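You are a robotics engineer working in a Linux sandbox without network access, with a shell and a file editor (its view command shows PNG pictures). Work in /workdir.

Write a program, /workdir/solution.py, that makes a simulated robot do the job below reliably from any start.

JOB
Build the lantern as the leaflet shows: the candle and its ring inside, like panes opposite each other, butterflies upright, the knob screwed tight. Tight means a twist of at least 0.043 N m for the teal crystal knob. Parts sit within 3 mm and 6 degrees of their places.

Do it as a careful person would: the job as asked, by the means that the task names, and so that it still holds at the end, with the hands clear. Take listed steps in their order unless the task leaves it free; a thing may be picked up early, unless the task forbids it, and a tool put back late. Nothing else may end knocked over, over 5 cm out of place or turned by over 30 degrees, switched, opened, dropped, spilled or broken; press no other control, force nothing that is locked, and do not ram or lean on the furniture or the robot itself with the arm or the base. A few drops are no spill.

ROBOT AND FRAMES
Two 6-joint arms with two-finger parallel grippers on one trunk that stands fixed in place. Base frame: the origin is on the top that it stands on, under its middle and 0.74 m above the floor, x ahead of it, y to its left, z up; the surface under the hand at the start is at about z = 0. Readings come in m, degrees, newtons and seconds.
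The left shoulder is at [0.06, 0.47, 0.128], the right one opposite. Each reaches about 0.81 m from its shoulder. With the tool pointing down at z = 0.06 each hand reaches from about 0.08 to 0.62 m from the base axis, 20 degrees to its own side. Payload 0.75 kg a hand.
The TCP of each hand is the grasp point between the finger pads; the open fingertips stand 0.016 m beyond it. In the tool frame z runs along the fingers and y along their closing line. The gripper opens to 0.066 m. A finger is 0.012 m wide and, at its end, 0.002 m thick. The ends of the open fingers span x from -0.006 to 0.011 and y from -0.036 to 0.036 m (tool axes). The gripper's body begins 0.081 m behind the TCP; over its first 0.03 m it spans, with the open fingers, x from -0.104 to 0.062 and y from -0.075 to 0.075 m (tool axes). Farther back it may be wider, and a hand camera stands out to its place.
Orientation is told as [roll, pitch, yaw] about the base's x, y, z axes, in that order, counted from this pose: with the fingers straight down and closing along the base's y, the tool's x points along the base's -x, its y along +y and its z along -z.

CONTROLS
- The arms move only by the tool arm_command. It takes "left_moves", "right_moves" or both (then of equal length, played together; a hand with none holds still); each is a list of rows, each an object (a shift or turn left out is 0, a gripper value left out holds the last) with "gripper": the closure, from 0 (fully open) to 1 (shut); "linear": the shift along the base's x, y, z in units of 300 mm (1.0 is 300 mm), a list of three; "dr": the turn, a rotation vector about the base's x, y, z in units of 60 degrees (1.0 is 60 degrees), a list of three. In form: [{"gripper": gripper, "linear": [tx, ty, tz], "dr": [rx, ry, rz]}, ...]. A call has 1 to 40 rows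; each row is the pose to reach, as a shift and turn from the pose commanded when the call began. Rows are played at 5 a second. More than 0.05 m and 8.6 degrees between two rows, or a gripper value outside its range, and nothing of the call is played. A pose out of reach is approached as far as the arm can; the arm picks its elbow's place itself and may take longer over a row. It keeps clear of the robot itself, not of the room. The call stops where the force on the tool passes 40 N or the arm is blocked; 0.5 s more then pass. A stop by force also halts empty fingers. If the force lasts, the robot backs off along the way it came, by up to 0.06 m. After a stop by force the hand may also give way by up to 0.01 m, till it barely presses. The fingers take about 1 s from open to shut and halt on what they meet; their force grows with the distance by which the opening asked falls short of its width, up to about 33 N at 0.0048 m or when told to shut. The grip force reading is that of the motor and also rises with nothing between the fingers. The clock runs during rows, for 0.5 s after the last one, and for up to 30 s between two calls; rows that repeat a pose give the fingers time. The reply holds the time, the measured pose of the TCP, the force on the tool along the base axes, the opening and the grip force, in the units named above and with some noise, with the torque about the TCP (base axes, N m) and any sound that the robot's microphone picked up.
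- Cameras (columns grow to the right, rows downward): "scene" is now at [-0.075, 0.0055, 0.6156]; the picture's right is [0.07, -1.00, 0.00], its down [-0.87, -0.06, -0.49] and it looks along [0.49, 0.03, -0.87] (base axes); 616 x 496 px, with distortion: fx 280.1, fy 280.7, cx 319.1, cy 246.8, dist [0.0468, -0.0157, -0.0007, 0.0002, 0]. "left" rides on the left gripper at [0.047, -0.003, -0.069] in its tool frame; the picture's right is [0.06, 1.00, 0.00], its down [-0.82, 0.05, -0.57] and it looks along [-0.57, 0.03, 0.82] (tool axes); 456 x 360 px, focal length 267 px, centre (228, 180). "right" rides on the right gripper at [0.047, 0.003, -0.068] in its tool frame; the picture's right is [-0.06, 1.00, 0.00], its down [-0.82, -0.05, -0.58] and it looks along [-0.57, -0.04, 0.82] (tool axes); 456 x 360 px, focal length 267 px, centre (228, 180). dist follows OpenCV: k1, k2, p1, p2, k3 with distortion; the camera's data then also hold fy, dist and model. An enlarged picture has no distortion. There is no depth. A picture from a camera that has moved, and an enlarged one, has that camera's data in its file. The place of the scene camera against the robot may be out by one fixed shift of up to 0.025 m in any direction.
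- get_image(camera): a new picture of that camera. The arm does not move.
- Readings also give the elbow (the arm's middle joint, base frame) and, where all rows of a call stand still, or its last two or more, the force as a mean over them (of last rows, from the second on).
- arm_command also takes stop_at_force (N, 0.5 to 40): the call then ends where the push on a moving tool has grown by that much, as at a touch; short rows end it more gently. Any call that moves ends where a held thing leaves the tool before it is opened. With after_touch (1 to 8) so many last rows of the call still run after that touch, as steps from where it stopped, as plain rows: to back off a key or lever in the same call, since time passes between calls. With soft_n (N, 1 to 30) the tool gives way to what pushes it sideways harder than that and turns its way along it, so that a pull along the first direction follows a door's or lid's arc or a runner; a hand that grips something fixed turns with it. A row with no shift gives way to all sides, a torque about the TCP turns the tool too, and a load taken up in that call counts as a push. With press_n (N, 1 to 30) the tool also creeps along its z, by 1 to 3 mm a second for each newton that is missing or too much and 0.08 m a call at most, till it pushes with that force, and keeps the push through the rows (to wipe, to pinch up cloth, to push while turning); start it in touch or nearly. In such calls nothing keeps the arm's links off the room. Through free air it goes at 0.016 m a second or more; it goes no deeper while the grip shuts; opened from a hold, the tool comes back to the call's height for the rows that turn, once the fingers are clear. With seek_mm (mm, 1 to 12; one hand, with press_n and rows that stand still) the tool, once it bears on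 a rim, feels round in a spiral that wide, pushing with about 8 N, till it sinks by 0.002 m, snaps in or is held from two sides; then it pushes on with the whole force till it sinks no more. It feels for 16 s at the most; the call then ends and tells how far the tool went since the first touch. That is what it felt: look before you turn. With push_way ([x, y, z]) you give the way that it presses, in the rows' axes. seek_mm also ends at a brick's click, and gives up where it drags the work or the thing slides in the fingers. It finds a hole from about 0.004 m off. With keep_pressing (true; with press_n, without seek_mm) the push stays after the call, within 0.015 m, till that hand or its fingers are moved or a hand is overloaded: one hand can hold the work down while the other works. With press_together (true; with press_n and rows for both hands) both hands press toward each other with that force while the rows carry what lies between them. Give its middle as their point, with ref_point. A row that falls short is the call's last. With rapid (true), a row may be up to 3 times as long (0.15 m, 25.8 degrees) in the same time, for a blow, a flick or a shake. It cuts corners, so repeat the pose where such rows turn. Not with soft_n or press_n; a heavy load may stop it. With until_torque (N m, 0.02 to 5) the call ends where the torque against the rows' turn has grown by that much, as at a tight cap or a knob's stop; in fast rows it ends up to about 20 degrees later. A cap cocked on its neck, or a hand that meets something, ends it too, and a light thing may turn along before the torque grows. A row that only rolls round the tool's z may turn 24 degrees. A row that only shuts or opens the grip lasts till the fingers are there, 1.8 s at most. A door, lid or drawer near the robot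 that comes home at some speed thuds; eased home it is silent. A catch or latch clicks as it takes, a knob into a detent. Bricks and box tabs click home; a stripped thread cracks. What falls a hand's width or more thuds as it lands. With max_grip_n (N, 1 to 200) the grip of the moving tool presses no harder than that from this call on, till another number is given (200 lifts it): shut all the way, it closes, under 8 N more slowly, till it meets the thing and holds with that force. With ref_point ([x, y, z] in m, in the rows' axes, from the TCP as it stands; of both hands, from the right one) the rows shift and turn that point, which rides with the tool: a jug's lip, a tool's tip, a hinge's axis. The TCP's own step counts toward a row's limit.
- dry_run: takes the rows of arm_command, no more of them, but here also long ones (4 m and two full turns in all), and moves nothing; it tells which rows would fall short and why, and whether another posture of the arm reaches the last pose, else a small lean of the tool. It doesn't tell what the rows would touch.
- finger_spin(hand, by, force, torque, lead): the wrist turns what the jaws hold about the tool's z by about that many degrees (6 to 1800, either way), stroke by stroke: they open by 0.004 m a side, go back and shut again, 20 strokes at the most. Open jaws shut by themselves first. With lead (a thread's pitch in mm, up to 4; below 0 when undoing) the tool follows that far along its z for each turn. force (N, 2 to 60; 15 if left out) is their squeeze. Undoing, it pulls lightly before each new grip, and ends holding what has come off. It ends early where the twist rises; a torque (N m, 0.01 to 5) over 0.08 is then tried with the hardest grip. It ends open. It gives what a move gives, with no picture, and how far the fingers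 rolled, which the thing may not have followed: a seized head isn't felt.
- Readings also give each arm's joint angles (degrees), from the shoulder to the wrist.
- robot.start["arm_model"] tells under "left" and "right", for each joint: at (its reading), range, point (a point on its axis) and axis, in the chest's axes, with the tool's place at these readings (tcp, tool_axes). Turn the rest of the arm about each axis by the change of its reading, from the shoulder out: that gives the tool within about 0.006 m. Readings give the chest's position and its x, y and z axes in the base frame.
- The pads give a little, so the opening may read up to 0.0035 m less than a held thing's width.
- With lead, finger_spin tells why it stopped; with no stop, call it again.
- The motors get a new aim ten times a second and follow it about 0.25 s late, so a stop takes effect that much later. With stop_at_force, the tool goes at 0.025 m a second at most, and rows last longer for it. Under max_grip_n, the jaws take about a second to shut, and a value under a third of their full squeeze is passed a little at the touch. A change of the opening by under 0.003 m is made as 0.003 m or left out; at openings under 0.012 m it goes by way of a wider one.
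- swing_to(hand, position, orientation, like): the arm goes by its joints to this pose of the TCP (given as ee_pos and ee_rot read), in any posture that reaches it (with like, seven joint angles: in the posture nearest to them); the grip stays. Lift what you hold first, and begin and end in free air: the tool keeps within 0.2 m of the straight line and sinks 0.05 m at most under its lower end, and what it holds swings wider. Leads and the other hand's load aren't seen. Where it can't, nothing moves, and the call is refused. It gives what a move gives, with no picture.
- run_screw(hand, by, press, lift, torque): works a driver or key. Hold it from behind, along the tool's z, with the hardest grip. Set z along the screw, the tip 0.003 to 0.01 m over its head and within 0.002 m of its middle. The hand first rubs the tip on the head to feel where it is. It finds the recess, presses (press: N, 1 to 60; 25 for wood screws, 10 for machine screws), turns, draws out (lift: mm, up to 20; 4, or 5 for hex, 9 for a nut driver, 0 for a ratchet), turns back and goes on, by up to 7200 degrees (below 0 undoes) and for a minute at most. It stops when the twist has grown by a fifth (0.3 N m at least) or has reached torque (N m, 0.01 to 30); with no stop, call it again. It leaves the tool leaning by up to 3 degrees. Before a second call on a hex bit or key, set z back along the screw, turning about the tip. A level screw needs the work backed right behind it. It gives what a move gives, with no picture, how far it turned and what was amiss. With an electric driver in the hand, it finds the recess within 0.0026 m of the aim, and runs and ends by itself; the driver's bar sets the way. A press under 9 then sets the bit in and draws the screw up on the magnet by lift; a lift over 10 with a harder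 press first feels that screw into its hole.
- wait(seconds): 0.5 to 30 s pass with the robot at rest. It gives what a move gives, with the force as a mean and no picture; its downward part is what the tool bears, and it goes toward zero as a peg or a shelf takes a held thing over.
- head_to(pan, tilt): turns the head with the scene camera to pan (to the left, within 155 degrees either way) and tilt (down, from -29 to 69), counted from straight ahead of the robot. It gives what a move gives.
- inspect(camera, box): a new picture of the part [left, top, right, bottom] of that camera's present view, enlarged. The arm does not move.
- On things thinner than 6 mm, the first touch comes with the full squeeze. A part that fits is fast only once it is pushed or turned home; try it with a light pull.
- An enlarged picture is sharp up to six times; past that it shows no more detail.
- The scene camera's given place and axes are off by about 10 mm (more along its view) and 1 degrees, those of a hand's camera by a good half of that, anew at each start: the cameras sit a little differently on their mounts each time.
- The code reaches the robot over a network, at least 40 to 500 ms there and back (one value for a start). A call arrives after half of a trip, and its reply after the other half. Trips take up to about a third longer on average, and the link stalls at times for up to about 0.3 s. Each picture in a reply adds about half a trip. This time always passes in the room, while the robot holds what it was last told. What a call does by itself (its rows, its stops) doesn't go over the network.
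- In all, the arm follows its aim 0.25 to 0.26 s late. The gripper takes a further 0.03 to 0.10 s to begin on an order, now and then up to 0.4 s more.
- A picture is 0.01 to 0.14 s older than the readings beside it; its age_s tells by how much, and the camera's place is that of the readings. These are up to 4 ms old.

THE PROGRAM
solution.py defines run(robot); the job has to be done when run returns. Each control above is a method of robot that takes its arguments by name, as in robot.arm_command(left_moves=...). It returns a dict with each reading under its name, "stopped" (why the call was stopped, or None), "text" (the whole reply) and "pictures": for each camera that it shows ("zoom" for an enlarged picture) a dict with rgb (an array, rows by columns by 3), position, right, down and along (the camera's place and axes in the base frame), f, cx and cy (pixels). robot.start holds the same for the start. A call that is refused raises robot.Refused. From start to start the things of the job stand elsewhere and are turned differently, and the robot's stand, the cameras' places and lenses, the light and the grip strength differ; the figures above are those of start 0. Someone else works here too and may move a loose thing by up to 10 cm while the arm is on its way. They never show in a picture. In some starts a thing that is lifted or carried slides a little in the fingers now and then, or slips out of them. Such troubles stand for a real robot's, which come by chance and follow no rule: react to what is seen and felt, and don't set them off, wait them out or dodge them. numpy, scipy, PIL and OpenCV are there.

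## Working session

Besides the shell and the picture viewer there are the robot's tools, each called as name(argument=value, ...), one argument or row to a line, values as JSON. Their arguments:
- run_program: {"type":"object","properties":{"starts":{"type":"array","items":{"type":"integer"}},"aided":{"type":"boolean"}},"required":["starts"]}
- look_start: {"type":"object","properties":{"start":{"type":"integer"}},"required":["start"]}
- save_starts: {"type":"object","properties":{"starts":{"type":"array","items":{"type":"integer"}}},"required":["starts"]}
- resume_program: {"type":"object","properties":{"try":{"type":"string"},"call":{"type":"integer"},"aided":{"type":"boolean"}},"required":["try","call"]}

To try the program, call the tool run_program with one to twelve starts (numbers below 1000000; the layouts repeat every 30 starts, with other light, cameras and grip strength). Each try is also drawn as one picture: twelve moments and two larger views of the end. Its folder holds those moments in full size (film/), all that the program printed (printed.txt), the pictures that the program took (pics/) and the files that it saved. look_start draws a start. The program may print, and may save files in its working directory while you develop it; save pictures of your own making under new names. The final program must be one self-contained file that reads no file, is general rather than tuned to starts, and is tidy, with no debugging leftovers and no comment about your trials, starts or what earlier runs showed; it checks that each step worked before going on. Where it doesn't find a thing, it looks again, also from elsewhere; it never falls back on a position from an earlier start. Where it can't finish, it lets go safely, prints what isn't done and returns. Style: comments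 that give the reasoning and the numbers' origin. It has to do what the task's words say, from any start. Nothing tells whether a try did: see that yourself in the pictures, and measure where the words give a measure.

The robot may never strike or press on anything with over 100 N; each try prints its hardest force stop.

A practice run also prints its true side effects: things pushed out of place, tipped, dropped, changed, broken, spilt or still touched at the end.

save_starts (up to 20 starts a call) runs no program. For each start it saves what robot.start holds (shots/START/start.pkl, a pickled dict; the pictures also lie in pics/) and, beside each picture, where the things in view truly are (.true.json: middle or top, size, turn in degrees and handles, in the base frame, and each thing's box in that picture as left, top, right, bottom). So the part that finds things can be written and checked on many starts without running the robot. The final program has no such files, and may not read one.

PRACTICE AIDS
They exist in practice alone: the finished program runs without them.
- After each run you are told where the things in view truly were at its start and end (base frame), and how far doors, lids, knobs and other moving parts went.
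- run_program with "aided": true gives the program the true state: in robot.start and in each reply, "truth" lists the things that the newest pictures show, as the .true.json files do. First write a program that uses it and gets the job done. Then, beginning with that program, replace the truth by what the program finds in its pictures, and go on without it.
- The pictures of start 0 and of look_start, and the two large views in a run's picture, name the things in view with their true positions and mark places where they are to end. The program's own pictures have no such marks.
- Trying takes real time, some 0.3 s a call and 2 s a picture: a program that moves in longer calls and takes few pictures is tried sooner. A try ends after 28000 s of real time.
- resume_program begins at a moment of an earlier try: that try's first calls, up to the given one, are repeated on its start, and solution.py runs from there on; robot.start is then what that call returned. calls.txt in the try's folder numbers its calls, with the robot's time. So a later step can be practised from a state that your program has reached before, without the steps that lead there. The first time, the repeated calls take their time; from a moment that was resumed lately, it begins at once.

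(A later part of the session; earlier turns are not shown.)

```bash
cd /workdir && ls . dev exp runs && cat mk.sh && cat dev/lib0.py
```

```text
.:
dev
exp
mk.sh
pics
runs
shots
solution.py
start0
view

dev:
basefit0.py
cal0.py
ctl0.py
lib0.py
lib1.py
lib2.py
meas.py
mont.py
plot.py
sv.py

exp:
e1.py
e2.py
e3.py
e4.py
e5.py
e6.py
e7.py
e8.py

runs:
002_start1
004_start22
005_start1
006_start1
007_start2
008_start22
009_start22
010_start22
011_start22
012_start22
013_start22
014_start22
#!/bin/bash
cd /workdir; cat "$@" > solution.py
import numpy as np, cv2, pickle, time
from scipy.spatial.transform import Rotation as Rot
np.set_printoptions(precision=4,suppress=True,linewidth=170)
D=np.pi/180
SH={'left':np.array([0.06,0.47,0.128]),'right':np.array([0.06,-0.47,0.128])}
SIGN={'left':np.array([-1,1,1,-1,1,-1.]),'right':np.ones(6)}
LO=np.array([-175,-104,2,-175,-105,-175])*D; HI=np.array([175,70,178,175,126,175])*D
LU=np.hypot(0.05955,0.3); AU=np.arctan2(0.05955,0.3); LF=0.3; LT=0.1998
DOWN=np.diag([-1.,1,-1])
def rx(a): c,s=np.cos(a),np.sin(a); return np.array([[1,0,0],[0,c,-s],[0,s,c]])
def ry(a): c,s=np.cos(a),np.sin(a); return np.array([[c,0,s],[0,1,0],[-s,0,c]])
def rz(a): c,s=np.cos(a),np.sin(a); return np.array([[c,-s,0],[s,c,0],[0,0,1]])
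def rexp(v): return cv2.Rodrigues(np.asarray(v,float).reshape(3,1))[0]
def rlog(R): return Rot.from_matrix(R).as_rotvec()
def pose(p=(0,0,0),R=np.eye(3)):
    T=np.eye(4); T[:3,:3]=R; T[:3,3]=p; return T
def inv(T): return pose(-T[:3,:3].T@T[:3,3],T[:3,:3].T)
def fk(h,q,jac=False):
    R0=rz(q[0]); R1=R0@ry(q[1]); e=SH[h]+R1@[0.05955,0,0.3]; R2=R1@ry(q[2]); w=e+R2[:,2]*LF
    R3=R2@rz(q[3]); R4=R3@ry(q[4]); R=R4@rz(q[5]); p=w+R[:,2]*LT
    if not jac: return pose(p,R)
    ax=np.array([R0[:,2],R0[:,1],R0[:,1],R2[:,2],R3[:,1],R[:,2]]); pt=np.array([SH[h],SH[h],e,w,w,w])
    return np.vstack([np.cross(ax,p-pt).T,ax.T])
def wrap(a): return (a+np.pi)%(2*np.pi)-np.pi
def ik(h,T,near=None):
    w=T[:3,3]-T[:3,2]*LT-SH[h]; q0=np.arctan2(w[1],w[0]); r=np.hypot(w[0],w[1]); d=np.hypot(r,w[2])
    c=(d*d-LU*LU-LF*LF)/(2*LU*LF)
    if abs(c)>1: return None
    b=np.arccos(c); q1=np.arctan2(r,w[2])-np.arctan2(LF*np.sin(b),LU+LF*np.cos(b))-AU; q2=b+AU
    M=(rz(q0)@ry(q1+q2)).T@T[:3,:3]
    s=[np.array([q0,q1,q2,np.arctan2(k*M[1,2],k*M[0,2]),k*np.arccos(np.clip(M[2,2],-1,1)),np.arctan2(k*M[2,1],-k*M[2,0])]) for k in (1,-1)]
    if near is None: return s[0]
    return min(s,key=lambda q:np.abs(q-near).sum())
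def read_pose(r,h): return pose(r[h+'_ee_pos'],Rot.from_euler('xyz',r[h+'_ee_rot'],degrees=True).as_matrix()@DOWN)
def read_q(r,h): return np.array(r[h+'_joint angles'])[[0,1,3,4,5,6]]*SIGN[h]*D
def tool(yaw,tilt=0): return rz(yaw*D)@ry(-tilt*D)@DOWN
CAM={'left':pose([0.0476,-0.0025,-0.0675],np.array([[0.0597,0.9982,0],[-0.8165,0.0488,-0.5753],[-0.5742,0.0343,0.818]]).T),
     'right':pose([0.0478,0.0024,-0.0692],np.array([[-0.0600,0.9982,0],[-0.8165,-0.0491,-0.5753],[-0.5742,-0.0345,0.818]]).T)}
class Bot:
    def __init__(s,robot):
        s.r=robot; s.last=robot.start; s.cmd={}; s.log=[]
        if 'left_ee_pos' not in s.last: s.last=robot.wait(seconds=0.5)
        for h in SH: s.cmd[h]=read_pose(s.last,h)
    def got(s,r):
        s.last=r; s.log.append(({h:s.cmd[h].copy() for h in SH},{k:v for k,v in r.items() if k!='pictures'}))
        if r['stopped']: print('STOP',r['stopped'])
        return r
    def swing(s,h,T,**k):
        r=s.r.swing_to(hand=h,position=[float(x) for x in T[:3,3]],orientation=[float(x) for x in Rot.from_matrix(T[:3,:3]@DOWN).as_euler('xyz',degrees=True)],**k)
        s.cmd[h]=T.copy(); return s.got(r)
    def rows(s,h,Ts,grip=None,**k):
        for i in range(0,len(Ts),40):
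            C=s.cmd[h]; rows=[]
            for T in Ts[i:i+40]:
                row={'linear':[float(x) for x in (T[:3,3]-C[:3,3])/0.3],'dr':[float(x) for x in rlog(T[:3,:3]@C[:3,:3].T)/(60*D)]}
                if grip is not None: row['gripper']=grip
                rows.append(row)
            r=s.r.arm_command(**{h+'_moves':rows},**k); s.cmd[h]=Ts[i:i+40][-1].copy()
            if r['stopped']: s.cmd[h]=read_pose(r,h)
            s.got(r)
            if r['stopped']: break
        return r
    def line(s,h,T,step=0.03,ang=7,hold=0,**k):
        C=s.cmd[h]; v=rlog(T[:3,:3]@C[:3,:3].T); d=T[:3,3]-C[:3,3]
        n=int(max(np.linalg.norm(d)/step,np.linalg.norm(v)/D/ang))+1
        return s.rows(h,[pose(C[:3,3]+d*t,rexp(v*t)@C[:3,:3]) for t in np.arange(1,n+1)/n]+[T]*hold,**k)
    def jmove(s,h,q,hold=0,**k):
        q0=ik(h,s.cmd[h],read_q(s.last,h)); n=1
        while True:
            Ts=[fk(h,q0+(q-q0)*t) for t in np.arange(0,n+1)/n]
            if all(np.linalg.norm(a[:3,3]-b[:3,3])<0.035 and np.linalg.norm(rlog(a[:3,:3]@b[:3,:3].T))<8*D for a,b in zip(Ts,Ts[1:])): break
            n+=1
        Ts=Ts[1:]+[Ts[-1]]*hold
        for i in range(0,len(Ts),20): r=s.rows(h,Ts[i:i+20],**k)
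        return r
    def pic(s,c):
        r=s.r.get_image(camera=c); s.truth=r.get('truth'); return r['pictures'][c]
    def zoom(s,c,box):
        r=s.r.inspect(camera=c,box=[float(x) for x in box]); s.truth=r.get('truth'); return r['pictures']['zoom']
    def zoom_at(s,c,P,z):
        if c=='scene':
            p=s.r.start['pictures']['scene'] if 'scene' in s.r.start['pictures'] else getattr(s,'sc',None) or s.pic('scene'); s.sc=p
            T=campose(p); f,cx,cy=p['f'],p['cx'],p['cy']; W,H=616,496
        else: T=read_pose(s.last,c)@CAM[c]; f,cx,cy=266.8,228,180; W,H=456,360
        x=(inv(T)@np.r_[P,1]); u=cx+f*x[0]/x[2]; v=cy+f*x[1]/x[2]; w=W/z/2;hh=H/z/2
        u=np.clip(u,w,W-w); v=np.clip(v,hh,H-hh)
        return s.zoom(c,[u-w,v-hh,u+w,v+hh])
def campose(p):
    U,_,V=np.linalg.svd(np.array([p['right'],p['down'],p['along']]).T); return pose(p['position'],U@V)
def view_pose(h,P,yaw,tilt,dist,up=12):
    # tool pose that puts P at dist from the camera, up degrees above the picture's centre
    R=tool(yaw,tilt); Rc=R@CAM[h][:3,:3]; d=Rc@[0,-np.sin(up*D),np.cos(up*D)]
    return pose(np.array(P)-d*dist-R@CAM[h][:3,3],R)
def ok(h,T,near=None):
    q=ik(h,T,near)
    return q is not None and np.all(q>LO+3*D) and np.all(q<HI-3*D) and q[2]>38*D
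```

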